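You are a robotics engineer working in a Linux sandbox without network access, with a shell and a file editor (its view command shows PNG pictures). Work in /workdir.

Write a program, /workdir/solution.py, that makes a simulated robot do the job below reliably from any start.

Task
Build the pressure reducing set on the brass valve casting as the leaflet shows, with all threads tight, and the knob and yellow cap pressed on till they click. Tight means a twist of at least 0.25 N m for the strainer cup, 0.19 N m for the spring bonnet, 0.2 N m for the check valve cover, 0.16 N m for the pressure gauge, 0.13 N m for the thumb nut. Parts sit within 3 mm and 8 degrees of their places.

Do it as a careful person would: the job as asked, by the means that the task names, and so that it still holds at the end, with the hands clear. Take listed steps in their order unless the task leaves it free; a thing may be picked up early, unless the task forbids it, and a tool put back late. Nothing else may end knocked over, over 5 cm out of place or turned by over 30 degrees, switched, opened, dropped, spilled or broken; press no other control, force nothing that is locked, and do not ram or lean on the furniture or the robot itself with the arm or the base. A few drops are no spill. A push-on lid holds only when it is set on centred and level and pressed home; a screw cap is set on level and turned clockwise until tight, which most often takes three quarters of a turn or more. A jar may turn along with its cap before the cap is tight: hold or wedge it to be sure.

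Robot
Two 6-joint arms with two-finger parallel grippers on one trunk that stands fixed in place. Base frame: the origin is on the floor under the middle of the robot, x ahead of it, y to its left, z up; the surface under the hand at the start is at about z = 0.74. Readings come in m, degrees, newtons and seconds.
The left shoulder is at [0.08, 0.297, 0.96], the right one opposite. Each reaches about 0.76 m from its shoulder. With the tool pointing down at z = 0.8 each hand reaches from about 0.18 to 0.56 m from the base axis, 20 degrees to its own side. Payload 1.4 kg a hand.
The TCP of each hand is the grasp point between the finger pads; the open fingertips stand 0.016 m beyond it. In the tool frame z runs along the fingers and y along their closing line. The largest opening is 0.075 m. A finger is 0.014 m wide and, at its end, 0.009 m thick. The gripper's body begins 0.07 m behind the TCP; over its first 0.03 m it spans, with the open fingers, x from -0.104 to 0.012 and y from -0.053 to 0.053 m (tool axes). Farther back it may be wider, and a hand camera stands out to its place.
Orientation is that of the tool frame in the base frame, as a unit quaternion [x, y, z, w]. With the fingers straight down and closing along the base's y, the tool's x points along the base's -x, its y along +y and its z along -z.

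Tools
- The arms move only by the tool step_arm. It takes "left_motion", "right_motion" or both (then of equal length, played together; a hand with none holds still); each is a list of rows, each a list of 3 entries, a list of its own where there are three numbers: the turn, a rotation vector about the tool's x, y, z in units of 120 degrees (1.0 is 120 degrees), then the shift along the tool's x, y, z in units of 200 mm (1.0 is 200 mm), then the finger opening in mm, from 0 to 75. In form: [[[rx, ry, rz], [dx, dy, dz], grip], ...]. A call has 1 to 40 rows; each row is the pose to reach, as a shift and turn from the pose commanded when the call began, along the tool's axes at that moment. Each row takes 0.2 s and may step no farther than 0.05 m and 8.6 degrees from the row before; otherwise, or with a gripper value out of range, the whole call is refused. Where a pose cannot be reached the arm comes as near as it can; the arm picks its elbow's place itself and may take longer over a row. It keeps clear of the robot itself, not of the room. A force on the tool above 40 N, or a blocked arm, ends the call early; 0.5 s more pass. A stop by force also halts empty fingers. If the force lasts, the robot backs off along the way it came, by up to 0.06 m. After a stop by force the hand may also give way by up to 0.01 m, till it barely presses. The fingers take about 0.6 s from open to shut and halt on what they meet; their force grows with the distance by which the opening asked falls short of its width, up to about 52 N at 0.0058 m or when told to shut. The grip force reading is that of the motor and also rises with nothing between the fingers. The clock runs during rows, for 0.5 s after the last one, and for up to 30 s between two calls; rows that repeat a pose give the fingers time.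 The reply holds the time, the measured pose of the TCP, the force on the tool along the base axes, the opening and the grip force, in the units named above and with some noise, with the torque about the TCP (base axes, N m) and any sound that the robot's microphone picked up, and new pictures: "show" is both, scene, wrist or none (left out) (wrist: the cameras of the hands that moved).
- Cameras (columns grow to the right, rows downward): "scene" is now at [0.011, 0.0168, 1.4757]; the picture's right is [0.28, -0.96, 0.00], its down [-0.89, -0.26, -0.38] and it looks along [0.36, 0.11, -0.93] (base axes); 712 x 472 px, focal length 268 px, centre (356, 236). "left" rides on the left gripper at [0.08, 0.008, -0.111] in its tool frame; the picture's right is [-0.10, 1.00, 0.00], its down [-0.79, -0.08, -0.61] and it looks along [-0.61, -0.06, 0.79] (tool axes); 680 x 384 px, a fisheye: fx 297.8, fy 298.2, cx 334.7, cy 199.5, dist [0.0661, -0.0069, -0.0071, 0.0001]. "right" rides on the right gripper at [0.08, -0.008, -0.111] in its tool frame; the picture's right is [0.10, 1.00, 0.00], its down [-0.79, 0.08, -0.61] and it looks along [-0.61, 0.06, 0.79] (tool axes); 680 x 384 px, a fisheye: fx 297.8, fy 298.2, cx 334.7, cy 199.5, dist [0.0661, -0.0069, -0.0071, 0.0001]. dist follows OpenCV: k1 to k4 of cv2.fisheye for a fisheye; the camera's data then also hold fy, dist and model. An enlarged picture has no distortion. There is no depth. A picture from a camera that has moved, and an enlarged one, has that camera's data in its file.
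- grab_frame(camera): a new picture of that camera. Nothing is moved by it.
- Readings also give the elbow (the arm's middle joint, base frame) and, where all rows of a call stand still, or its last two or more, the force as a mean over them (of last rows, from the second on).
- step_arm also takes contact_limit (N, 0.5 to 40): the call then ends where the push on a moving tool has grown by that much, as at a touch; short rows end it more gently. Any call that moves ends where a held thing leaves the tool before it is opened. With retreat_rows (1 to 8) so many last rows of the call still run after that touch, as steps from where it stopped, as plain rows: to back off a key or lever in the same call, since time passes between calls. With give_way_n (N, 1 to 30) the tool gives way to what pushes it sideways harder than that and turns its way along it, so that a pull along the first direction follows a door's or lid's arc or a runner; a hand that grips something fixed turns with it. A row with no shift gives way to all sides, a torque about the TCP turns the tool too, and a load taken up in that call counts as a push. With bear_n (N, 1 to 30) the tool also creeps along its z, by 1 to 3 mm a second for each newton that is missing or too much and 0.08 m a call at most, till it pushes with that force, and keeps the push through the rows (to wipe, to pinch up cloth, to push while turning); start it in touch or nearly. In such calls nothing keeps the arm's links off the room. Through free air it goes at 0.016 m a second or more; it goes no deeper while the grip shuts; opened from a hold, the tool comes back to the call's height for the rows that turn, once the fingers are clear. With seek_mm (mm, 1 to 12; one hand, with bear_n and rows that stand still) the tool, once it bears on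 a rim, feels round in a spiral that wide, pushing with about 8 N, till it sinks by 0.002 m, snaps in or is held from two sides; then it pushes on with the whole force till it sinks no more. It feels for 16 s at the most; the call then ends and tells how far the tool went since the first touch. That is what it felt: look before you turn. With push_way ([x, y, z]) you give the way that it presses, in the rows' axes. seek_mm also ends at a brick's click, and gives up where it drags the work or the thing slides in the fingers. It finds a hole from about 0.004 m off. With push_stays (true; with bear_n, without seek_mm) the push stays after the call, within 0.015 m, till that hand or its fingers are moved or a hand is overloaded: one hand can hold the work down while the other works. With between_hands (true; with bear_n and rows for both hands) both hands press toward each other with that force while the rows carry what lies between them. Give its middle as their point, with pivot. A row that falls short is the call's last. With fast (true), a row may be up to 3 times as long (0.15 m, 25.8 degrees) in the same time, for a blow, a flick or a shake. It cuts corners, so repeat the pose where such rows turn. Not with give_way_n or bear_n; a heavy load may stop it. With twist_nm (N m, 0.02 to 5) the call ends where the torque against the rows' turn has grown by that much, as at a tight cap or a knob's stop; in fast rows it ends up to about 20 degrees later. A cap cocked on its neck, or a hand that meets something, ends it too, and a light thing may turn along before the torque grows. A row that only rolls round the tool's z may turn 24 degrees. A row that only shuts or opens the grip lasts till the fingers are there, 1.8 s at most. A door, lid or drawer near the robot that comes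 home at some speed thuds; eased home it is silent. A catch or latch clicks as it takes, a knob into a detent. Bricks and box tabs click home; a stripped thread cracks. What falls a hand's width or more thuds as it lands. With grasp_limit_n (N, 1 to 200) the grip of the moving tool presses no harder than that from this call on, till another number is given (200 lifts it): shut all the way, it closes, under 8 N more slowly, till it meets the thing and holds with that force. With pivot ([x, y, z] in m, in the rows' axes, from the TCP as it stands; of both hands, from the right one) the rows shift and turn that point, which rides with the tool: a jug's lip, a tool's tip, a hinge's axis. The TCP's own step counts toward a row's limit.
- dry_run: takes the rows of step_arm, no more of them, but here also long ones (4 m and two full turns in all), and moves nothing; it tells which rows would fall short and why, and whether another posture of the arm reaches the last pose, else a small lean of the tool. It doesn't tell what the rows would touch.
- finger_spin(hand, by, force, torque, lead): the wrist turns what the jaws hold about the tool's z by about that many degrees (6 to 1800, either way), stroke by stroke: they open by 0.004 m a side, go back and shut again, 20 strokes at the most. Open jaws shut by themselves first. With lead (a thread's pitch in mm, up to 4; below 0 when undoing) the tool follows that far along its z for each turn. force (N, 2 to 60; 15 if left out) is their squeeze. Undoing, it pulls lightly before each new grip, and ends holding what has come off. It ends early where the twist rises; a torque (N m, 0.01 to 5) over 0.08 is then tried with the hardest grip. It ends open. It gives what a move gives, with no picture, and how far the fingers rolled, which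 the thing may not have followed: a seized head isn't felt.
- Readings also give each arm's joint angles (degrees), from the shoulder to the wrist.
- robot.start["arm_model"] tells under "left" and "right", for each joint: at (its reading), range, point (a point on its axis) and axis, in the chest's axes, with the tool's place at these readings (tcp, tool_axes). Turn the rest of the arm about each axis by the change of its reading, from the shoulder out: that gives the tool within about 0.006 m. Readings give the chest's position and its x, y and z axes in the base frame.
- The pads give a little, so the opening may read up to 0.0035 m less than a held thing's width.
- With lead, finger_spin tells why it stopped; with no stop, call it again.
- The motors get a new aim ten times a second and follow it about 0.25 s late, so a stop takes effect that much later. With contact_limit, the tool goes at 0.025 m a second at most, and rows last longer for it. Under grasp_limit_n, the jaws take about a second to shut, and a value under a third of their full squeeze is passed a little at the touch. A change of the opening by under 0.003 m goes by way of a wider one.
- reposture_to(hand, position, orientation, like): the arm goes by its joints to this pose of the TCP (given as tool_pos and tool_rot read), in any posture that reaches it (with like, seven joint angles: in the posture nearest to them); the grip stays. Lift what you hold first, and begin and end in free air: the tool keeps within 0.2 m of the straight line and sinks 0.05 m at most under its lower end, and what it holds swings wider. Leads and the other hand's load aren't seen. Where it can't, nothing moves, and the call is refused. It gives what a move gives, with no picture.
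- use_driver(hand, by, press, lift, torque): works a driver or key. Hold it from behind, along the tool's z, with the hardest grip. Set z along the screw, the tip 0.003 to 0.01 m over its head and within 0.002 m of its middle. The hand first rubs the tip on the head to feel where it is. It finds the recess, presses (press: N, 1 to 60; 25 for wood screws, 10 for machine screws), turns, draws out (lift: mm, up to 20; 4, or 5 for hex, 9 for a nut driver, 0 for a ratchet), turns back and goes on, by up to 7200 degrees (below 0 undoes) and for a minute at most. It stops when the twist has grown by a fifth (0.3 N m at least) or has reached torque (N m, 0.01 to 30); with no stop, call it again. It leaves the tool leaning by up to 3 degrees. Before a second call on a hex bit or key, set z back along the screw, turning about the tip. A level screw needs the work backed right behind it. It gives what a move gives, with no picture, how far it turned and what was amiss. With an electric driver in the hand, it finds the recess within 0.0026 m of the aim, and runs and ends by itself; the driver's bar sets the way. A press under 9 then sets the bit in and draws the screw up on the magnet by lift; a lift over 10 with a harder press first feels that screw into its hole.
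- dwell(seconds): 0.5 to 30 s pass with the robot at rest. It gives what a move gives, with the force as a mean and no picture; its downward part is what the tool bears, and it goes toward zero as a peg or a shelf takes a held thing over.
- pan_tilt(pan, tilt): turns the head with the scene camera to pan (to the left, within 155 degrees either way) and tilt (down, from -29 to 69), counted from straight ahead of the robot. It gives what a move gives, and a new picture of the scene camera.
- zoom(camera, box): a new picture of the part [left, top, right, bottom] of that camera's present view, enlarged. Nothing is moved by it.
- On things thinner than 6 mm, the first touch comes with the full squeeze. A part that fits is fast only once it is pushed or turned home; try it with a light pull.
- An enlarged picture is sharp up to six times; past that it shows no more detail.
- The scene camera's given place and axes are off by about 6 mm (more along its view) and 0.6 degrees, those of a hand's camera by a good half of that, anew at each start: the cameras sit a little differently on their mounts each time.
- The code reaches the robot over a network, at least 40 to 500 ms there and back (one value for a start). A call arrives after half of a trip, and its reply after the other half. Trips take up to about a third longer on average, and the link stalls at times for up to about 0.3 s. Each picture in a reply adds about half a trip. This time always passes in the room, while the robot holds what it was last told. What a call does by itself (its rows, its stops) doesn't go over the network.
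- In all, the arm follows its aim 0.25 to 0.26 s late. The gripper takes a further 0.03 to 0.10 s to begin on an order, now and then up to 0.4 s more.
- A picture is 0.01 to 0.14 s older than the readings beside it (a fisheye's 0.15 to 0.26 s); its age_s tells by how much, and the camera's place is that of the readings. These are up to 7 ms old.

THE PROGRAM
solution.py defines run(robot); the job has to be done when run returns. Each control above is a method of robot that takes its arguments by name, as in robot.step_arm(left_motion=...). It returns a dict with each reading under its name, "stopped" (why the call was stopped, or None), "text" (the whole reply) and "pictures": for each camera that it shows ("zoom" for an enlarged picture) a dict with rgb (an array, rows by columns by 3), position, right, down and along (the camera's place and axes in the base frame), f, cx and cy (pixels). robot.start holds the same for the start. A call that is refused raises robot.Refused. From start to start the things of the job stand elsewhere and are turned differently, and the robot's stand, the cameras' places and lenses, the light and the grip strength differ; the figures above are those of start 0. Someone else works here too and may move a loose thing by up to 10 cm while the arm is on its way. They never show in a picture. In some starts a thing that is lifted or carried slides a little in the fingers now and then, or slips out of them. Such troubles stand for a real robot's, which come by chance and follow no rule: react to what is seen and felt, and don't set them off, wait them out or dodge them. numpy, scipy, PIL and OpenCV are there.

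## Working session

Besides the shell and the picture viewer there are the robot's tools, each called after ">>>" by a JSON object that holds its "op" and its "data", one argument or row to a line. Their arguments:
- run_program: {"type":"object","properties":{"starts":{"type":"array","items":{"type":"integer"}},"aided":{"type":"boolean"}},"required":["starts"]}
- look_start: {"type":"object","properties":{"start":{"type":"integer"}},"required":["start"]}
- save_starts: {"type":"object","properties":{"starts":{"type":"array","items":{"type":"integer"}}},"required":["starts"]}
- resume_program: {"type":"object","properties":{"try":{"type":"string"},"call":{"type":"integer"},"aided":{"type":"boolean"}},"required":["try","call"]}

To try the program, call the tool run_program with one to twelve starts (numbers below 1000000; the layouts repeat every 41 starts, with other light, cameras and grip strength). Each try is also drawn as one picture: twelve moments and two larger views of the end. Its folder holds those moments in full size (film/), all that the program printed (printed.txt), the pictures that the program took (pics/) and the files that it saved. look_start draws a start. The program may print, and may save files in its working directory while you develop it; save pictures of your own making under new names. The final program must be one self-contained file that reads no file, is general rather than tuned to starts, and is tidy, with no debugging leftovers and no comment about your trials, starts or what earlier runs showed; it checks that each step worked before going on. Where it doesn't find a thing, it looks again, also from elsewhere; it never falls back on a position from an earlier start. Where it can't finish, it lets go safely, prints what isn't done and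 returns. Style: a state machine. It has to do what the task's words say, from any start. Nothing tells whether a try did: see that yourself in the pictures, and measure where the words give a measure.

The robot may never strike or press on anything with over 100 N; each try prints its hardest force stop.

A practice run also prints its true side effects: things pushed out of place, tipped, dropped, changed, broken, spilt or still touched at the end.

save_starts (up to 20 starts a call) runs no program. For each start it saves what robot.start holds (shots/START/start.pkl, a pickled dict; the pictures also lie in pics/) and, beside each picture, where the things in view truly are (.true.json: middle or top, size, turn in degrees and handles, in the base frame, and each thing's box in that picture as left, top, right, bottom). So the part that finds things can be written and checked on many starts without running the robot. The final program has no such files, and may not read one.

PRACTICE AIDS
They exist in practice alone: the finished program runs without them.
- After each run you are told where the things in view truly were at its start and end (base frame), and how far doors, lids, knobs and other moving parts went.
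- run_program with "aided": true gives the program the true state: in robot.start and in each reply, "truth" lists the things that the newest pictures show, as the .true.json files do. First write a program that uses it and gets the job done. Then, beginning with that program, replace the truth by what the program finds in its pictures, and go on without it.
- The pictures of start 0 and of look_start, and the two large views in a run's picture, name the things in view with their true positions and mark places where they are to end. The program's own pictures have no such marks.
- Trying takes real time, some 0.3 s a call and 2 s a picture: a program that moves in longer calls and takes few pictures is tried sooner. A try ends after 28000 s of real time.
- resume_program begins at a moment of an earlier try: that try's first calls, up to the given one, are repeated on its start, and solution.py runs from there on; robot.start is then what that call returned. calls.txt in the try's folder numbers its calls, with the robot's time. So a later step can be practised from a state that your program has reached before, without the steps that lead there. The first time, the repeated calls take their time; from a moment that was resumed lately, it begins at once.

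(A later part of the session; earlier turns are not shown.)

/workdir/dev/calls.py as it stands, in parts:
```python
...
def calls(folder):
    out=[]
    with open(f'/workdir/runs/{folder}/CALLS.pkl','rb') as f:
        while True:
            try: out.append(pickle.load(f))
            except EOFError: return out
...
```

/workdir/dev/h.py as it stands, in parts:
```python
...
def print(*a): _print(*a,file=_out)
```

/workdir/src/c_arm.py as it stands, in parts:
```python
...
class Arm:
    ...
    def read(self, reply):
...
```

>>> {"op": "run_program", "data": {
  "starts": [1,5,12,19],
  "aided": true
}}

```text
start 1: the program ran to its end; ended at 427 s after 319 calls; force stops 0; side effects: none; picture: runs/025_start1/film.png
truly, at the start (base frame, m): valve casting middle [0.465, -0.198, 0.773], turned 86.0 degrees; strainer mesh middle [0.552, 0.32, 0.794], turned -90.0 degrees; cup seal middle [0.414, 0.32, 0.766], turned -90.0 degrees; reducer cartridge middle [0.48, 0.389, 0.757], turned 51.0 degrees; diaphragm middle [0.414, 0.25, 0.771], turned -90.0 degrees; slip ring middle [0.372, 0.4, 0.745], turned -157.0 degrees; coil spring middle [0.339, 0.325, 0.774], turned -102.0 degrees; spring plate middle [0.363, 0.013, 0.763], turned -54.0 degrees; check valve middle [0.387, 0.182, 0.772], turned -28.0 degrees; fibre washer middle [0.414, 0.11, 0.766], turned -90.0 degrees; stop lever middle [0.35, 0.224, 0.766], turned -90.0 degrees; strainer cup middle [0.541, 0.098, 0.785], turned 9.0 degrees; spring bonnet middle [0.58, 0.261, 0.791], turned 46.0 degrees; setting knob middle [0.538, 0.394, 0.749], turned 76.0 degrees; check valve cover middle [0.352, -0.162, 0.753], turned 94.0 degrees; test point cap middle [0.3, 0.236, 0.748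], turned 105.0 degrees
truly, at the end (base frame, m): valve casting middle [0.467, -0.198, 0.773], turned 85.0 degrees; strainer mesh middle [0.462, -0.256, 0.807], turned 55.0 degrees; cup seal middle [0.462, -0.257, 0.784], turned 29.0 degrees; reducer cartridge middle [0.48, 0.389, 0.757], turned 51.0 degrees; diaphragm middle [0.414, 0.25, 0.771], turned -90.0 degrees; slip ring middle [0.372, 0.4, 0.745], turned -157.0 degrees; coil spring middle [0.339, 0.325, 0.774], turned -102.0 degrees; spring plate middle [0.363, 0.013, 0.763], turned -54.0 degrees; check valve middle [0.387, 0.182, 0.772], turned -28.0 degrees; fibre washer middle [0.414, 0.11, 0.766], turned -90.0 degrees; stop lever middle [0.35, 0.224, 0.766], turned -90.0 degrees; strainer cup middle [0.462, -0.256, 0.816], turned 50.0 degrees; spring bonnet middle [0.58, 0.261, 0.791], turned 46.0 degrees; setting knob middle [0.538, 0.394, 0.749], turned 76.0 degrees; check valve cover middle [0.352, -0.162, 0.753], turned 94.0 degrees; test point cap middle [0.3, 0.236, 0.748], turned 105.0 degrees

start 5: the program ran to its end; ended at 445 s after 317 calls; force stops 0; side effects: none; picture: runs/025_start5/film.png
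truly, at the start (base frame, m): valve casting middle [0.498, -0.149, 0.773], turned -99.0 degrees; strainer mesh middle [0.602, 0.42, 0.794], turned -90.0 degrees; cup seal middle [0.464, 0.42, 0.766], turned -90.0 degrees; reducer cartridge middle [0.695, 0.356, 0.757], turned 101.0 degrees; diaphragm middle [0.464, 0.35, 0.771], turned -90.0 degrees; slip ring middle [0.609, 0.001, 0.745], turned -14.0 degrees; coil spring middle [0.663, 0.41, 0.76], turned -59.0 degrees; spring plate middle [0.647, 0.33, 0.752], turned -12.0 degrees; check valve middle [0.407, 0.491, 0.75], turned -179.0 degrees; fibre washer middle [0.464, 0.21, 0.766], turned -90.0 degrees; stop lever middle [0.4, 0.324, 0.766], turned -90.0 degrees; strainer cup middle [0.565, 0.481, 0.771], turned 168.0 degrees; spring bonnet middle [0.567, 0.148, 0.791], turned 24.0 degrees; setting knob middle [0.466, 0.09, 0.749], turned 59.0 degrees; check valve cover middle [0.35, 0.207, 0.753], turned 37.0 degrees; test point cap middle [0.509, 0.252, 0.762], turned 151.0 degrees
truly, at the end (base frame, m): valve casting middle [0.429, -0.162, 0.773], turned -102.0 degrees; strainer mesh middle [0.441, -0.105, 0.807], turned 72.0 degrees; cup seal middle [0.441, -0.105, 0.784], turned -168.0 degrees; reducer cartridge middle [0.695, 0.356, 0.757], turned 101.0 degrees; diaphragm middle [0.464, 0.35, 0.771], turned -90.0 degrees; slip ring middle [0.609, 0.001, 0.745], turned -14.0 degrees; coil spring middle [0.663, 0.41, 0.76], turned -59.0 degrees; spring plate middle [0.647, 0.33, 0.752], turned -12.0 degrees; check valve middle [0.407, 0.491, 0.75], turned -179.0 degrees; fibre washer middle [0.464, 0.21, 0.766], turned -90.0 degrees; stop lever middle [0.4, 0.324, 0.766], turned -90.0 degrees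; strainer cup middle [0.441, -0.105, 0.816], turned -69.0 degrees; spring bonnet middle [0.567, 0.148, 0.791], turned 24.0 degrees; setting knob middle [0.466, 0.09, 0.749], turned 59.0 degrees; check valve cover middle [0.35, 0.207, 0.753], turned 37.0 degrees; test point cap middle [0.509, 0.252, 0.762], turned 151.0 degrees

start 12: the program ran to its end; ended at 445 s after 446 calls; force stops 0; side effects: none; picture: runs/025_start12/film.png
truly, at the start (base frame, m): valve casting middle [0.308, -0.238, 0.773], turned -77.0 degrees; strainer mesh middle [0.502, 0.32, 0.794], turned -90.0 degrees; cup seal middle [0.364, 0.32, 0.766], turned -90.0 degrees; reducer cartridge middle [0.435, 0.408, 0.757], turned -173.0 degrees; diaphragm middle [0.364, 0.25, 0.771], turned -90.0 degrees; slip ring middle [0.282, 0.049, 0.759], turned 20.0 degrees; coil spring middle [0.572, 0.334, 0.76], turned 140.0 degrees; spring plate middle [0.525, 0.225, 0.763], turned -56.0 degrees; check valve middle [0.491, -0.078, 0.758], turned -2.0 degrees; fibre washer middle [0.364, 0.11, 0.766], turned -90.0 degrees; stop lever middle [0.3, 0.224, 0.766], turned -90.0 degrees; strainer cup middle [0.394, -0.046, 0.76], turned -89.0 degrees; spring bonnet middle [0.511, 0.384, 0.777], turned 94.0 degrees; setting knob middle [0.431, -0.115, 0.749], turned -126.0 degrees; check valve cover middle [0.245, 0.241, 0.753], turned 30.0 degrees; test point cap middle [0.474, 0.04, 0.762], turned 5.0 degrees
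truly, at the end (base frame, m): valve casting middle [0.308, -0.238, 0.773], turned -77.0 degrees; strainer mesh middle [0.294, -0.181, 0.807], turned -155.0 degrees; cup seal middle [0.295, -0.181, 0.784], turned -22.0 degrees; reducer cartridge middle [0.435, 0.408, 0.757], turned -173.0 degrees; diaphragm middle [0.364, 0.25, 0.771], turned -90.0 degrees; slip ring middle [0.282, 0.049, 0.759], turned 20.0 degrees; coil spring middle [0.572, 0.334, 0.76], turned 140.0 degrees; spring plate middle [0.525, 0.225, 0.763], turned -56.0 degrees; check valve middle [0.491, -0.078, 0.758], turned -2.0 degrees; fibre washer middle [0.364, 0.11, 0.766], turned -90.0 degrees; stop lever middle [0.3, 0.224, 0.766], turned -90.0 degrees; strainer cup middle [0.442, -0.365, 0.761], turned 97.0 degrees; spring bonnet middle [0.511, 0.384, 0.777], turned 94.0 degrees; setting knob middle [0.431, -0.115, 0.749], turned -126.0 degrees; check valve cover middle [0.245, 0.241, 0.753], turned 30.0 degrees; test point cap middle [0.474, 0.04, 0.762], turned 5.0 degrees

start 19: the program ran to its end; ended at 474 s after 338 calls; force stops 0; side effects: none; picture: runs/025_start19/film.png
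truly, at the start (base frame, m): valve casting middle [0.484, -0.299, 0.773], turned -16.0 degrees; strainer mesh middle [0.602, 0.22, 0.794], turned -90.0 degrees; cup seal middle [0.464, 0.22, 0.766], turned -90.0 degrees; reducer cartridge middle [0.664, 0.155, 0.757], turned -138.0 degrees; diaphragm middle [0.464, 0.15, 0.771], turned -90.0 degrees; slip ring middle [0.587, -0.144, 0.745], turned -95.0 degrees; coil spring middle [0.572, 0.064, 0.774], turned -166.0 degrees; spring plate middle [0.526, -0.001, 0.763], turned 114.0 degrees; check valve middle [0.378, -0.029, 0.772], turned -149.0 degrees; fibre washer middle [0.464, 0.01, 0.766], turned -90.0 degrees; stop lever middle [0.4, 0.124, 0.766], turned -90.0 degrees; strainer cup middle [0.575, 0.308, 0.771], turned 107.0 degrees; spring bonnet middle [0.648, 0.276, 0.782], turned -3.0 degrees; setting knob middle [0.429, -0.11, 0.749], turned 34.0 degrees; check valve cover middle [0.338, 0.074, 0.753], turned -160.0 degrees; pressure gauge middle [0.491, -0.14, 0.761], turned -171.0 degrees
truly, at the end (base frame, m): valve casting middle [0.419, -0.312, 0.773], turned -30.0 degrees; strainer mesh middle [0.368, -0.282, 0.807], turned -64.0 degrees; cup seal middle [0.368, -0.282, 0.784], turned -42.0 degrees; reducer cartridge middle [0.664, 0.155, 0.757], turned -138.0 degrees; diaphragm middle [0.464, 0.15, 0.771], turned -90.0 degrees; slip ring middle [0.587, -0.144, 0.745], turned -95.0 degrees; coil spring middle [0.572, 0.064, 0.774], turned -166.0 degrees; spring plate middle [0.526, -0.001, 0.763], turned 114.0 degrees; check valve middle [0.378, -0.029, 0.772], turned -149.0 degrees; fibre washer middle [0.464, 0.01, 0.766], turned -90.0 degrees; stop lever middle [0.4, 0.124, 0.766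], turned -90.0 degrees; strainer cup middle [0.368, -0.283, 0.816], turned 31.0 degrees; spring bonnet middle [0.648, 0.276, 0.782], turned -3.0 degrees; setting knob middle [0.429, -0.11, 0.749], turned 34.0 degrees; check valve cover middle [0.338, 0.074, 0.753], turned -160.0 degrees; test point cap middle [0.622, 0.057, 0.762], turned 80.0 degrees
```

```bash
cd /workdir; for s in 1 5 12 19; do echo "#### $s"; cat runs/025_start$s/OUT.txt | sed 's/np.float64//g' | cut -c1-330; done
```

```text
#### 1
SURVEY t 12 missing [] casting [ 474.05 -194.94] 86 sh 0.55 tilted {} mem 275
== cup seal t 71
  look l cup seal mat 1 c0.99 [0.85] moved [0.24 0.55 0.05] tilt 0 0 n 60
  pick l cup seal F25 c 1.8 lean 0 at [0.42 0.32] w 43/42.1 ok True t 84
  put [ 0.3  -0.01  0.74] q 0
  look r cup seal mat 1 c0.96 [0.85] moved [-1.83  4.25  0.1 ] tilt 0 0 n 85
  pick r cup seal F200 c 0.9 lean 0 at [ 0.3  -0.01] w 43/41.4 ok True t 110
    yaw -70 span -45 45 d 413
    held [0.78] d [-1.23  0.12 -0.  ] axis [ 1.14 -0.  ]
    port mat 1 [0.68] moved [ 1.3  -0.55] -0.1
    enter True L[-0.4 -0.1 57.1] S[-0.7 -0.2 54.1] E[ 0.5 -0.5 42.8] start 43 n 105
    port mat 1 [0.63] moved [-0.15  0.17] -0.0
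    SEEN dz 0.3 tilt 0 sh 0.88 TRUE [-0.02 -2.14] dz 0 tilt 0  t 139 n 115
== strainer mesh t 139
  look l strainer mesh mat 1 c1.04 [0.72] moved [-0.89  0.27  0.08] tilt 0 0 n 120
  pick l strainer mesh F25 c 1.0 lean 0 at [0.56 0.32] w 23/23.0 ok True t 155
  put [ 0.3  -0.01  0.74] q 0
!! fetch the right arm fell short t 174 n 143 {'name': 'strainer mesh', 'centre': [0.292, -0.015, 0.77], 'size': [0.023, 0.023, 0.06], 'yaw': 109.0, 'tilt': 0, 'foot_top_z': [0.74, 0.8]}
Setback in fetch: the right arm fell short
SURVEY t 189 missing [] casting [ 474.04 -194.92] 86 sh 0.54 tilted {} mem 326
  look r strainer mesh mat 1 c0.89 [0.73] moved [0.02 1.47 0.03] tilt 0 0 n 169
  pick r strainer mesh F200 c 0.9 lean 0 at [ 0.3  -0.01] w 23/22.4 ok True t 209
    yaw 5 span -120 120 d 413
    held [0.73] d [-0.57 -0.45 -0.  ] axis [0.77 0.08]
    port mat 1 [0.46] moved [0.98 0.18] -0.1
    enter True L[-0.7  0.8 56.3] S[ 0.  -0.3 37.9]  start 38 n 191
    port mat 1 [0.52] moved [-0.65 -0.08] 0.1
    SEEN dz 2.1 tilt 3 sh 0.80 TRUE [-0.02 -1.14] dz 0 tilt 0  t 233 n 201
== strainer cup t 233
  look l strainer cup mat 1 c0.46 s0.46 [0.73] moved [ 0.42 -0.48  0.07] tilt 0 0 n 206
  pick l strainer cup F25 c 1.5 lean 0 at [0.55 0.1 ] w 39/38.0 ok True t 251
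  put [ 0.3  -0.01  0.74] q 0
  look r strainer cup mat 1 c0.97 s0.97 [0.79] moved [-0.55 -1.43  0.13] tilt 0 0 n 233
  pick r strainer cup F200 c 0.9 lean 0 at [ 0.3  -0.01] w 39/37.3 ok True t 280
    yaw 5 span -120 120 d 414
    held [0.72] d [-0.43 -0.07 -0.  ] axis [ 0.33 -0.1 ]
    port mat 1 [0.5] moved [0.6  0.12] -0.0
    enter True L[ 0.3 -0.1 99.7] S[ 0.3  0.  63.9] L[ 0.8 -0.2 58.8] S[-0.5 -0.1 51.3]  start 50 n 261
    fasten True 120 240 240 240 191 48 2! [ 16 28 29 34 33 32 38 43 44 49 55 ]True [ 0.4 -2.5 43.7] F 2
    port mat 1 [0.58] moved [ 0.19 -0.38] -0.6
    SEEN dz 0.8 tilt 0 sh 0.80 TRUE [-0.03 -1.22] dz 0 tilt 0  t 421 n 316
== reducer cartridge t 421
Not done: reducer cartridge, diaphragm, slip ring, coil spring, spring plate, spring bonnet, setting knob, fibre washer, check valve, check valve cover, test point cap, pressure gauge, stop lever, thumb nut
END t 427 cpu 57
#### 5
SURVEY t 13 missing [] casting [ 492.16 -147.4 ] -99 sh 0.54 tilted {'check valve': 103, 'spring plate': 24} mem 275
== cup seal t 79
    port mat 1 [0.61] moved [ 0.12 -0.38] 0.4
  slid [-72.44 -19.41   0.  ] [-69.54 -17.78  -0.24]
SURVEY t 113 missing [] casting [ 425.73 -162.33] -99 sh 0.55 tilted {'check valve': 103, 'spring plate': 24} mem 329
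  look l cup seal mat 1 c0.98 [0.86] moved [0.29 0.87 0.11] tilt 0 0 n 96
  pick l cup seal F25 c 1.9 lean 0 at [0.46 0.42] w 43/41.7 ok True t 132
  put [ 0.34 -0.06  0.74] q 0
  look r cup seal mat 1 c0.93 [0.87] moved [-1.34  2.71  0.14] tilt 0 0 n 118
  pick r cup seal F200 c 0.9 lean 0 at [ 0.34 -0.06] w 43/41.4 ok True t 159
    yaw 45 span -45 100 d 422
    held [0.78] d [-1.23  0.1   0.  ] axis [ 0.32 -0.06]
    port mat 1 [0.63] moved [-0.   -0.03] 0.1
    enter True L[-0.1  0.2 57.8] S[ 0.4  0.2 42.4]  start 43 n 139
    port mat 1 [0.61] moved [0.39 0.49] 0.1
    SEEN dz 1.2 tilt 1 sh 0.88 TRUE [0.08 1.7 ] dz 0 tilt 0  t 184 n 149
== strainer mesh t 184
  look l strainer mesh mat 1 c0.93 [0.71] moved [-0.2   0.34  0.03] tilt 0 0 n 155
  pick l strainer mesh F25 c 2.8 lean 6 at [0.6  0.42] w 23/23.4 ok True t 203
  put [ 0.34 -0.06  0.74] q 0
  look r strainer mesh mat 1 c0.80 [0.69] moved [ 3.11 -1.62  0.02] tilt 0 0 n 179
  pick r strainer mesh F200 c 0.9 lean 0 at [ 0.34 -0.06] w 23/22.8 ok True t 230
    yaw 30 span -120 120 d 423
    held [0.66] d [-0.11 -0.21 -0.01] axis [1.37 0.14]
    port mat 1 [0.57] moved [ 0.   -0.01] -0.1
    enter True L[-1.2 -0.5 57.3] S[ 0.2  0.5 39.4]  start 38 n 198
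    port mat 1 [0.59] moved [0.04 0.1 ] 0.0
    SEEN dz 3.2 tilt 2 sh 0.84 TRUE [0.08 1.7 ] dz 0 tilt 0  t 254 n 208
== strainer cup t 254
  look l strainer cup mat 1 c0.89 s0.89 [0.78] moved [1.37 0.42 0.13] tilt 0 0 n 214
  pick l strainer cup F25 c 1.5 lean 0 at [0.56 0.48] w 39/37.7 ok True t 270
  put [ 0.34 -0.06  0.74] q 0
  look r strainer cup mat 1 c0.91 s0.90 [0.73] moved [0.39 2.22 0.2 ] tilt 0 0 n 235
  pick r strainer cup F200 c 0.9 lean 0 at [ 0.34 -0.06] w 39/37.1 ok True t 301
    yaw 30 span -120 120 d 423
    held [0.71] d [ 0.64  0.27 -0.  ] axis [ 0.48 -0.  ]
    port mat 1 f0.42 [0.39, 0.59] moved [-1.91 -0.81] 0.0
    enter True L[ 0.3  0.2 99.4] S[-1.6 -0.5 64.6] L[-0.1 -0.  57.2] S[ 0.8 -0.1 52.1]  start 50 n 262
    fasten True 120 240 240 240 190 49 1! [ 6 24 28 26 32 32 41 46 48 52 ]True [ 3.1  1.  44.8] F 1
    port mat 1 f0.59 [0.3, 0.47] moved [1.4  1.31] -2.4
    SEEN dz 1.1 tilt 1 sh 0.72 TRUE [0.15 1.25] dz 0 tilt 0  t 439 n 314
== reducer cartridge t 439
Not done: reducer cartridge, diaphragm, slip ring, coil spring, spring plate, spring bonnet, setting knob, fibre washer, check valve, check valve cover, test point cap, pressure gauge, stop lever, thumb nut
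END t 444 cpu 69
#### 12
SURVEY t 11 missing [] casting [ 308.14 -234.92] -77 sh 0.55 tilted {'strainer cup': 90} mem 275
== cup seal t 68
  look l cup seal mat 1 c1.08 [0.85] moved [0.65 0.62 0.11] tilt 0 0 n 60
  pick l cup seal F25 c 1.8 lean 0 at [0.36 0.32] w 43/42.0 ok True t 81
  put [ 0.32 -0.04  0.74] q 0
  look r cup seal mat 1 c0.80 [0.86] moved [-1.4   1.85 -0.01] tilt 0 0 n 86
  pick r cup seal F200 c 1.1 lean 0 at [ 0.32 -0.04] w 43/41.4 ok True t 106
    yaw 70 span -40 80 d 264
    held [0.45, 0.63] d [ 2.91  0.38 -0.  ] axis [1.2  0.49]
    port mat 1 [0.62] moved [ 0.11 -0.33] 0.0
    enter True L[ 0.9  0.4 57.6] S[ 0.2  0.2 42.5]  start 43 n 112
    port mat 1 [0.61] moved [0.59 0.46] 0.0
    SEEN dz 0.9 tilt 0 sh 0.86 TRUE [-0.18  1.46] dz 0 tilt 0  t 131 n 122
== strainer mesh t 131
  look l strainer mesh mat 1 c1.13 [0.72] moved [0.   0.87 0.02] tilt 0 0 n 127
  pick l strainer mesh F25 c 0.5 lean 0 at [0.5  0.32] w 23/22.6 ok True t 145
  put [ 0.32 -0.04  0.74] q 0
  look r strainer mesh mat 1 c0.92 [0.71] moved [0.57 0.89 0.05] tilt 0 0 n 154
  pick r strainer mesh F200 c 0.9 lean 0 at [ 0.32 -0.04] w 23/22.0 ok True t 172
    yaw 25 span -125 125 d 265
    held [0.69] d [-1.32  0.28 -0.  ] axis [ 0.85 -0.43]
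    port mat 1 [0.52] moved [0.05 0.36] -0.1
    enter True L[ 0.6  0.7 58.2] S[ 0.1 -0.2 37.6]  start 38 n 178
    port mat 1 [0.52] moved [-0.3  -0.15] -0.0
    SEEN dz 2.1 tilt 3 sh 0.81 TRUE [-1.18  1.46] dz 0 tilt 0  t 194 n 188
== strainer cup t 194
  look r strainer cup mat 1 c0.44 s0.69 [0.71] moved [ 0.62  0.57 -0.59] tilt 93 93 n 193
  pick r strainer cup F25 c 6.8 lean 42 at [ 0.39 -0.05] w 39/37.0 ok True t 208
  put [ 0.45 -0.36  0.74] q 0
  look r strainer cup mat 1 c0.00 s0.71 [0.58] moved [-1.32 -0.54 -9.66] tilt 93 93 n 215
  pick r strainer cup F200 c 0.9 lean 0 at [ 0.45 -0.36] w 39/55.0 ok False t 224
  look r strainer cup mat 1 c0.30 s0.47 [0.68] moved [-0.02 -0.44  1.14] tilt 94 93 n 220
  pick r strainer cup F25 c 7.4 lean 42 at [ 0.42 -0.36] w 39/36.9 ok True t 238
  put [ 0.44 -0.36  0.74] q 0
  look r strainer cup mat 1 c0.00 s0.72 [0.59] moved [-2.32  1.   -9.66] tilt 93 93 n 241
  pick r strainer cup F200 c 0.9 lean 0 at [ 0.44 -0.36] w 39/54.9 ok False t 251
  look r strainer cup mat 1 c0.65 s0.56 [0.56] moved [ 1.21 -0.11  0.48] tilt 92 93 n 246
  pick r strainer cup F25 c 7.4 lean 42 at [ 0.42 -0.36] w 39/37.2 ok True t 266
  put [ 0.44 -0.36  0.74] q 0
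  look r strainer cup mat 1 c0.00 s0.72 [0.59] moved [-2.51  4.04 -9.69] tilt 93 93 n 268
  pick r strainer cup F200 c 0.9 lean 0 at [ 0.44 -0.36] w 39/55.0 ok False t 278
  look r strainer cup mat 1 c0.60 s0.65 [0.57] moved [ 1.85 -0.18  0.43] tilt 92 93 n 273
  pick r strainer cup F25 c 7.1 lean 42 at [ 0.43 -0.36] w 39/37.5 ok True t 292
  put [ 0.44 -0.36  0.74] q 0
  look r strainer cup mat 1 c0.00 s0.63 [0.6] moved [-2.34  3.4  -9.66] tilt 93 93 n 294
  pick r strainer cup F200 c 0.9 lean 0 at [ 0.44 -0.36] w 39/54.7 ok False t 305
  look r strainer cup mat 1 c0.74 s0.74 [0.73] moved [-1.32 -0.16  0.65] tilt 93 93 n 299
  pick r strainer cup F25 c 7.4 lean 42 at [ 0.42 -0.36] w 39/37.9 ok True t 320
  put [ 0.45 -0.36  0.74] q 0
  look r strainer cup mat 1 c0.00 s0.73 [0.57] moved [-1.06  9.72 -9.65] tilt 93 93 n 321
  pick r strainer cup F200 c 0.9 lean 0 at [ 0.45 -0.36] w 39/54.7 ok False t 333
  look r strainer cup mat 1 c0.62 s0.53 [0.51] moved [ 2.18 -0.27  0.52] tilt 93 93 n 326
  pick r strainer cup F25 c 7.4 lean 42 at [ 0.43 -0.36] w 39/37.8 ok True t 347
  put [ 0.44 -0.36  0.74] q 0
  look r strainer cup mat 1 c0.00 s0.69 [0.57] moved [-3.69 -8.33 -9.66] tilt 93 93 n 347
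  pick r strainer cup F200 c 0.9 lean 0 at [ 0.44 -0.36] w 39/54.9 ok False t 360
  look r strainer cup mat 1 c0.58 s0.52 [0.58] moved [ 1.57 -0.35  0.44] tilt 92 93 n 352
  pick r strainer cup F25 c 7.1 lean 42 at [ 0.43 -0.37] w 39/37.5 ok True t 375
  put [ 0.45 -0.36  0.74] q 0
  look r strainer cup mat 1 c0.00 s0.66 [0.58] moved [-3.07  1.17 -9.67] tilt 93 93 n 374
  pick r strainer cup F200 c 0.9 lean 0 at [ 0.45 -0.36] w 39/55.5 ok False t 388
!! fetch the strainer cup was handled often, to no avail t 388 n 374 {'name': 'strainer cup', 'centre': [0.442, -0.365, 0.761], 'size': [0.043, 0.043, 0.061], 'yaw': 97.0, 'tilt': 93, 'foot_top_z': [0.73, 0.792]}
Setback in fetch: the strainer cup was handled often, to no avail
SURVEY t 402 missing [] casting [ 308.12 -234.9 ] -77 sh 0.53 tilted {'strainer cup': 93} mem 332
!! fetch the strainer cup was handled often, to no avail t 402 n 395 {'name': 'strainer cup', 'centre': [0.442, -0.365, 0.761], 'size': [0.043, 0.043, 0.061], 'yaw': 97.0, 'tilt': 93, 'foot_top_z': [0.73, 0.792]}
Setback in fetch: the strainer cup was handled often, to no avail
SURVEY t 416 missing [] casting [ 308.1  -234.87] -77 sh 0.53 tilted {'strainer cup': 93} mem 332
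!! fetch the strainer cup was handled often, to no avail t 416 n 412 {'name': 'strainer cup', 'centre': [0.442, -0.365, 0.761], 'size': [0.043, 0.043, 0.061], 'yaw': 97.0, 'tilt': 93, 'foot_top_z': [0.73, 0.792]}
Setback in fetch: the strainer cup was handled often, to no avail
SURVEY t 431 missing [] casting [ 308.1  -234.86] -77 sh 0.53 tilted {'strainer cup': 93} mem 332
!! fetch the strainer cup was handled often, to no avail t 431 n 429 {'name': 'strainer cup', 'centre': [0.442, -0.365, 0.761], 'size': [0.043, 0.043, 0.061], 'yaw': 97.0, 'tilt': 93, 'foot_top_z': [0.73, 0.792]}
SKIPPED strainer cup
SURVEY t 445 missing [] casting [ 308.1  -234.86] -77 sh 0.53 tilted {'strainer cup': 93} mem 332
== reducer cartridge t 445
Not done: reducer cartridge, diaphragm, slip ring, coil spring, spring plate, spring bonnet, setting knob, fibre washer, check valve, check valve cover, test point cap, pressure gauge, stop lever, thumb nut
END t 445 cpu 92
#### 19
SURVEY t 12 missing [] casting [ 481.96 -299.52] -16 sh 0.48 tilted {'spring bonnet': 17} mem 275
== cup seal t 75
    port mat 1 [0.51] moved [ 0.89 -0.21] -0.0
  slid [-65.   0.   0.] [-61.98  -2.28  -0.15]
SURVEY t 107 missing [] casting [ 421.92 -302.26] -16 sh 0.47 tilted {'spring bonnet': 17} mem 321
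  look l cup seal mat 1 c1.06 [0.86] moved [0.12 0.25 0.02] tilt 0 0 n 96
  pick l cup seal F25 c 1.9 lean 0 at [0.47 0.22] w 43/42.2 ok True t 126
  put [ 0.34 -0.08  0.74] q 0
  look r cup seal mat 1 c0.58 [0.78] moved [-0.45  2.96  0.07] tilt 0 0 n 118
  pick r cup seal F200 c 2.2 lean 0 at [ 0.34 -0.08] w 43/41.2 ok True t 155
    yaw -5 span -45 25 d 307
    held [0.72] d [-0.74  0.1  -0.21] axis [ 1.47 -0.33]
    port mat 1 [0.48] moved [1.25 0.  ] -0.1
    enter False L[ 0.1  0.3 57.5] S[-1.1  0.2 51.8] E[-0.1 -1.7 51.2] start 43 n 141
    held [0.74] d [-0.11  0.06 -0.4 ] axis [ 3.48 -0.4 ]
    port mat 1 [0.48] moved [-0.72  0.05] -0.0
    enter True L[-0.3  0.2 56.8] S[ 0.7 -0.1 41.1]  start 43 n 157
    port mat 1 [0.51] moved [0.23 0.14] -0.1
    SEEN dz 0.4 tilt 0 sh 0.86 TRUE [-1.21  0.29] dz 0 tilt 0  t 213 n 168
== strainer mesh t 213
  look l strainer mesh mat 0 c0.48 s0.32 [0.73] moved [ 3.2  -2.39  0.08] tilt 0 0 n 173
  pick l strainer mesh F25 c 3.1 lean 6 at [0.6  0.22] w 23/23.0 ok True t 230
  put [ 0.34 -0.08  0.74] q 0
  look r strainer mesh mat 1 c0.03 s0.62 [0.74] moved [ 5.29 -5.22  0.02] tilt 0 0 n 197
  pick r strainer mesh F200 c 0.9 lean 0 at [ 0.34 -0.08] w 23/39.2 ok False t 250
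  look r strainer mesh mat 1 c0.60 [0.72] moved [0.25 0.15 0.  ] tilt 0 0 n 202
  pick r strainer mesh F200 c 0.9 lean 0 at [ 0.34 -0.09] w 23/22.4 ok True t 262
    yaw -0 span -120 125 d 308
    held [0.69] d [-0.78 -0.3  -0.01] axis [1.46 0.19]
    port mat 1 [0.59] moved [ 0.   -0.11] -0.0
    enter True L[-1.3  0.  57.5] S[-0.5  0.1 37.7]  start 38 n 221
    port mat 1 [0.57] moved [0.16 0.13] 0.0
    SEEN dz 2.8 tilt 3 sh 0.81 TRUE [-1.21  0.29] dz 0 tilt 0  t 285 n 231
== strainer cup t 285
  look l strainer cup mat 1 c0.95 s0.95 [0.76] moved [1.45 0.16 0.02] tilt 0 0 n 236
  pick l strainer cup F25 c 1.3 lean 0 at [0.58 0.3 ] w 39/37.7 ok True t 302
  put [ 0.34 -0.08  0.74] q 0
  look r strainer cup mat 1 c0.85 s0.85 [0.78] moved [ 0.69  0.85 -0.03] tilt 0 0 n 261
  pick r strainer cup F200 c 0.9 lean 0 at [ 0.34 -0.08] w 39/37.6 ok True t 331
    yaw -0 span -120 125 d 308
    held [0.7] d [-0.76 -0.3  -0.  ] axis [0.43 0.2 ]
    port mat 1 [0.63] moved [-0.26 -0.04] 0.1
    enter True L[ 0.8 -0.2 98.6] S[-1.4 -0.4 67.1] L[-0.2  0.2 57.3] S[-0.4 -0.1 50.8]  start 50 n 287
    fasten True 119 245 244 244 177 67 1! [ 11 37 37 47 48 57 ]True [ 2.3  1.8 45.4] F 3
    port mat 1 f0.17 [0.16, 0.46] moved [-1.05  0.09] -11.2
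    SEEN dz -1.0 tilt 1 sh 0.38 TRUE [-1.64  0.5 ] dz 0 tilt 0  t 468 n 334
== reducer cartridge t 468
Not done: reducer cartridge, diaphragm, slip ring, coil spring, spring plate, spring bonnet, setting knob, fibre washer, check valve, check valve cover, test point cap, pressure gauge, stop lever, thumb nut
END t 474 cpu 69
```

```bash
cd /workdir; cat dev/calls.py dev/show.py; ls runs/025_start12/pics | sed -n 60,110p | tr '\n' ' '
```

```text
exec(open('/workdir/dev/dl.py').read())
def calls(folder):
    out=[]
    with open(f'/workdir/runs/{folder}/CALLS.pkl','rb') as f:
        while True:
            try: out.append(pickle.load(f))
            except EOFError: return out
def q_of(r,h): return inverse(h,np.array(r[h+'_tool_pos']),from_quaternion(r[h+'_tool_rot']))
def steps(folder,h):
    """(n, kind, q0, aim0, aim1, q1, reply, kw) for moves with known aims"""
    C=calls(folder); q=None; out=[]
    for i,(n,k,kw,r,aims) in enumerate(C):
        if h+'_tool_pos' not in r: continue
        q1=q_of(r,h); mine=kw.get('hand')==h or h+'_motion' in kw
        if mine and q is not None and aims and i+1<len(C) and C[i+1][4][h] is not None: out.append((n,k,q,aims[h],C[i+1][4][h],q1,r,kw))
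        q=q1
    return out
exec(open('/workdir/dev/calls.py').read())
f,a,b=sys.argv[1],int(sys.argv[2]),int(sys.argv[3]); h=sys.argv[4] if len(sys.argv)>4 else 'right'
for n,k,kw,r,aims in calls(f):
    if a<=n<=b and h+'_tool_pos' in r:
        rows=kw.get(h+'_motion'); o={x:y for x,y in kw.items() if x not in ('left_motion','right_motion','position','orientation','like','hand')}
        print(n,k[:4],len(rows) if rows else '',round(rows[-1][2]) if rows else '',o or '',f"t {r['t']:.1f}",(np.array(r[h+'_tool_pos'])*1000).round(1),'F',r[h+'_contact_force'],'T',r[h+'_torque'][2],'w',round(r[h+'_grip_width']*1000,1),r[h+'_grasp_force'],'roll',r[h+'_joint angles'][6],(r['stopped'] or '')[:200],r.get('heard',''))
069_zoom.png 085_left.json 085_left.png 097_right.json 097_right.png 100_zoom.json 100_zoom.png 113_right.json 113_right.png 116_zoom.json 116_zoom.png 118_zoom.json 118_zoom.png 136_right.json 136_right.png 138_zoom.json 138_zoom.png 140_zoom.json 140_zoom.png 144_left.json 144_left.png 146_zoom.json 146_zoom.png 163_left.json 163_left.png 174_right.json 174_right.png 176_zoom.json 176_zoom.png 192_right.json 192_right.png 194_zoom.json 194_zoom.png 196_zoom.json 196_zoom.png 209_right.json 209_right.png 211_zoom.json 211_zoom.png 213_zoom.json 213_zoom.png 217_right.json 217_right.png 219_zoom.json 219_zoom.png 232_right.json 232_right.png 241_right.json 241_right.png 243_zoom.json 243_zoom.png 
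```

```bash
cd /workdir; python3 dev/show.py 025_start1 134 144; python3 dev/show.py 025_start12 190 216; python3 - <<'E'
exec(open('/workdir/dev/calls.py').read())
for n,k,kw,r,a in calls('025_start12'):
    if 192<=n<=216 and r.get('truth'):
        print(n,k,[ (o['centre'],o['tilt'],o['yaw']) for o in r['truth'] if o['name']=='strainer cup'])
for n,k,kw,r,a in calls('025_start1'):
    if n==143: print(r['text'][:1500],a, np.array([np.r_[x[0],x[1]] for x in kw['right_motion']]))
E
rm -f tmp/m.png; cd runs/025_start12/pics; python3 -c "
import cv2,numpy as np
r=lambda f:cv2.resize(cv2.imread(f),(680,384))
cv2.imwrite('/workdir/tmp/m.png',np.vstack([np.hstack([r('217_right.png'),r('232_right.png')]),np.hstack([r('241_right.png'),r('243_zoom.png')])]))"
```

```text
134 dwel   {'seconds': 0.5} t 162.8 [ 289.3 -382.8  972.9] F [2.2, -0.5, 0.4] T -0.07 w 74.5 0.1 roll -18.7  
136 step    t 164.2 [ 289.2 -382.8  972.9] F [2.6, -0.3, 0.8] T -0.03 w 74.5 0.0 roll -18.7  
137 step   {'contact_limit': 5} t 165.4 [ 289.6 -382.5  972.7] F [-0.7, 0.3, 0.3] T 0.0 w 74.5 0.1 roll -18.7 stopped in row 3 (left hand): the force on the tool changed by as much as was asked; the commanded pose now lies on the row's line, as far along as the tool got 
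138 step    t 166.7 [ 289.5 -382.5  972.7] F [0.5, -0.2, -0.8] T 0.01 w 74.5 0.0 roll -18.7  
139 repo    t 167.5 [ 289.5 -382.5  972.7] F [-0.4, -0.9, 0.2] T 0.0 w 74.5 0.1 roll -18.7  
140 step    t 169.3 [ 289.5 -382.5  972.8] F [0.2, -0.3, 0.4] T 0.03 w 74.5 0.0 roll -18.7  
141 step   {'fast': True} t 171.7 [ 289.5 -382.4  972.8] F [-0.6, -0.5, -0.3] T -0.01 w 74.5 0.0 roll -18.7  
143 step 6 39 {'fast': True} t 173.7 [295.9   1.4 844. ] F [-1.2, -1.2, 1.2] T 0.05 w 38.7 0.1 roll 3.9  
144 repo    t 174.5 [295.5   1.7 844.1] F [-0.1, 0.1, 0.0] T 0.03 w 38.7 0.0 roll 3.9  
190 dwel   {'seconds': 0.5} t 198.2 [394.4 -54.7 819.4] F [-0.5, 0.9, 1.2] T -0.07 w 55.1 0.1 roll -57.4  
192 dwel   {'seconds': 0.5} t 199.7 [394.3 -54.7 819.3] F [-0.2, 0.4, 0.5] T -0.02 w 55.1 0.1 roll -57.4  
194 repo    t 201.4 [395.8 -51.8 801.7] F [-1.1, 0.2, 2.0] T -0.09 w 55.1 0.1 roll -58.8  
195 step 3 55  t 202.6 [395.7 -52.4 768.3] F [-1.2, 0.6, 3.4] T -0.05 w 55.1 0.0 roll -58.4  
196 repo    t 203.3 [395.4 -52.1 764.6] F [-0.9, 0.2, 0.5] T -0.03 w 55.1 0.1 roll -58.6  
197 repo    t 204.1 [395.9 -50.2 765.5] F [1.0, -0.4, -1.2] T 0.01 w 55.1 0.2 roll -58.5  
198 repo    t 204.9 [396.4 -49.9 765.8] F [2.9, -0.6, -2.0] T 0.01 w 55.1 0.1 roll -58.5  
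199 repo    t 205.7 [396.8 -50.4 765.6] F [0.1, 0.9, -1.4] T -0.03 w 55.1 0.0 roll -58.5  
200 step 1 0 {'grasp_limit_n': 25} t 207.2 [396.6 -50.  765.7] F [-0.6, -1.2, 0.8] T 0.04 w 37.0 24.0 roll -58.5  
201 step 3 0  t 208.4 [397.1 -50.3 794.2] F [-0.9, 0.4, -2.3] T 0.02 w 37.0 24.9 roll -58.6  
202 step 9 0 {'fast': True} t 211.0 [ 440.1 -365.7  823.5] F [3.2, -0.3, -1.0] T 0.03 w 37.0 23.9 roll -10.8  
203 step 2 0  t 212.0 [ 436.6 -365.9  787.6] F [1.5, 1.2, 2.3] T -0.03 w 37.0 24.1 roll -10.7  
204 dwel   {'seconds': 0.5} t 213.0 [ 436.7 -366.   787.6] F [0.9, 0.7, 2.7] T 0.0 w 37.0 24.3 roll -10.7  
206 step 1 0  t 214.1 [ 437.2 -366.6  767.3] F [0.6, 0.6, 2.1] T -0.01 w 37.0 24.8 roll -10.8  
207 step 2 0 {'contact_limit': 5} t 215.4 [ 442.1 -366.3  765.3] F [-0.8, 0.0, -0.3] T 0.0 w 37.0 23.9 roll -10.8 stopped in row 2 (right hand): the force on the tool changed by as much as was asked; the commanded pose now lies on the row's line, as far along as the tool got 
208 step 2 51  t 216.6 [ 441.6 -366.   765. ] F [-0.6, -0.3, -0.5] T 0.0 w 51.0 0.1 roll -10.8  
209 repo    t 217.3 [ 441.4 -366.1  765.2] F [0.5, 0.2, 0.1] T 0.01 w 51.0 0.0 roll -10.8  
210 step 6 51  t 219.1 [ 442.6 -365.6  817.5] F [-3.8, 0.0, -1.7] T 0.03 w 51.0 0.0 roll -10.8  
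211 step 5 55 {'fast': True} t 221.1 [ 442.  -365.1  839.9] F [-6.2, -0.1, -0.7] T 0.03 w 55.0 0.1 roll 3.3  
212 dwel   {'seconds': 0.5} t 222.2 [ 442.2 -365.   839.9] F [-6.1, 0.4, -0.4] T 0.04 w 55.0 0.1 roll 3.3  
214 dwel   {'seconds': 0.5} t 223.6 [ 442.3 -365.   840. ] F [-6.4, -0.2, -0.3] T 0.04 w 55.0 0.1 roll 3.3  
216 step 5 55 {'fast': True} t 226.7 [ 426.5 -366.6  814.3] F [3.0, -0.4, -0.3] T -0.09 w 55.0 0.0 roll -10.2  
192 dwell [([0.394, -0.046, 0.76], 93, -89.0)]
193 zoom [([0.394, -0.046, 0.76], 93, -89.0)]
194 reposture_to [([0.394, -0.046, 0.76], 93, -89.0)]
195 step_arm [([0.394, -0.046, 0.76], 93, -89.0)]
196 reposture_to [([0.394, -0.046, 0.76], 93, -89.0)]
197 reposture_to [([0.394, -0.046, 0.76], 93, -89.0)]
198 reposture_to [([0.394, -0.046, 0.76], 93, -89.0)]
199 reposture_to [([0.394, -0.046, 0.76], 93, -89.0)]
200 step_arm [([0.394, -0.046, 0.761], 93, -92.0)]
201 step_arm [([0.394, -0.046, 0.789], 93, -89.0)]
202 step_arm [([0.441, -0.364, 0.821], 83, 2.0)]
203 step_arm [([0.438, -0.365, 0.786], 83, -1.0)]
204 dwell [([0.438, -0.365, 0.786], 83, -1.0)]
205 grab_frame [([0.438, -0.365, 0.786], 83, -1.0)]
206 step_arm [([0.438, -0.365, 0.766], 83, -2.0)]
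207 step_arm [([0.443, -0.366, 0.765], 84, 1.0)]
208 step_arm [([0.441, -0.367, 0.761], 93, -179.0)]
209 reposture_to [([0.441, -0.367, 0.761], 93, -179.0)]
210 step_arm [([0.441, -0.367, 0.761], 93, -179.0)]
211 step_arm [([0.441, -0.367, 0.761], 93, -179.0)]
212 dwell [([0.441, -0.367, 0.761], 93, -179.0)]
213 grab_frame [([0.441, -0.367, 0.761], 93, -179.0)]
214 dwell [([0.441, -0.367, 0.761], 93, -179.0)]
215 zoom [([0.441, -0.367, 0.761], 93, -179.0)]
216 step_arm [([0.441, -0.367, 0.761], 93, -179.0)]
t: 173.7
left_tool_pos: [0.2878, 0.3625, 0.9703]
left_tool_rot: [0.021, 1.0, 0.01, 0.005]
left_contact_force: [2.3, -0.4, 1.0]
left_torque: [0.01, -0.02, 0.04]
left_grip_width: 0.0347
left_grasp_force: 0.1
left_joint angles: [-12.0, 0.7, 0.0, 106.0, 72.5, 91.0, -14.3]
left_elbow: [0.0813, 0.3039, 1.2213]
right_tool_pos: [0.2959, 0.0014, 0.844]
right_tool_rot: [-0.395, 0.918, 0.024, 0.0]
right_contact_force: [-1.2, -1.2, 1.2]
right_torque: [-0.01, -0.01, 0.05]
right_grip_width: 0.0387
right_grasp_force: 0.1
right_joint angles: [50.4, 38.1, 0.0, 84.8, 55.8, 87.6, 3.9]
right_elbow: [0.1749, -0.1595, 1.1676]
right joints allow a turn about the tool's z of: [110.0, -120.0]
chest position: [-0.0001, -0.0001, 0.9601]
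chest axes: [[1.0, 0.0001, 0.0], [-0.0001, 1.0, 0.0], [0.0, 0.0, 1.0]]
head pan, tilt: [0.0, 62.0] {'left': array([0.2 , 0.01, 1.84, 1.28, 0.02, 0.24]), 'right': array([-0.32,  0.04,  1.82,  1.29,  0.01, -0.34])} [[-0.    0.   -0.07 -0.23  0.28  0.11]
 [-0.01  0.   -0.15 -0.37  0.64  0.23]
 [-0.01  0.   -0.22 -0.4   1.05  0.37]
 [-0.01  0.   -0.3  -0.3   1.48  0.53]
 [-0.02  0.01 -0.37 -0.07  1.88  0.7 ]
 [-0.02  0.01 -0.37 -0.07  1.88  0.7 ]]
```

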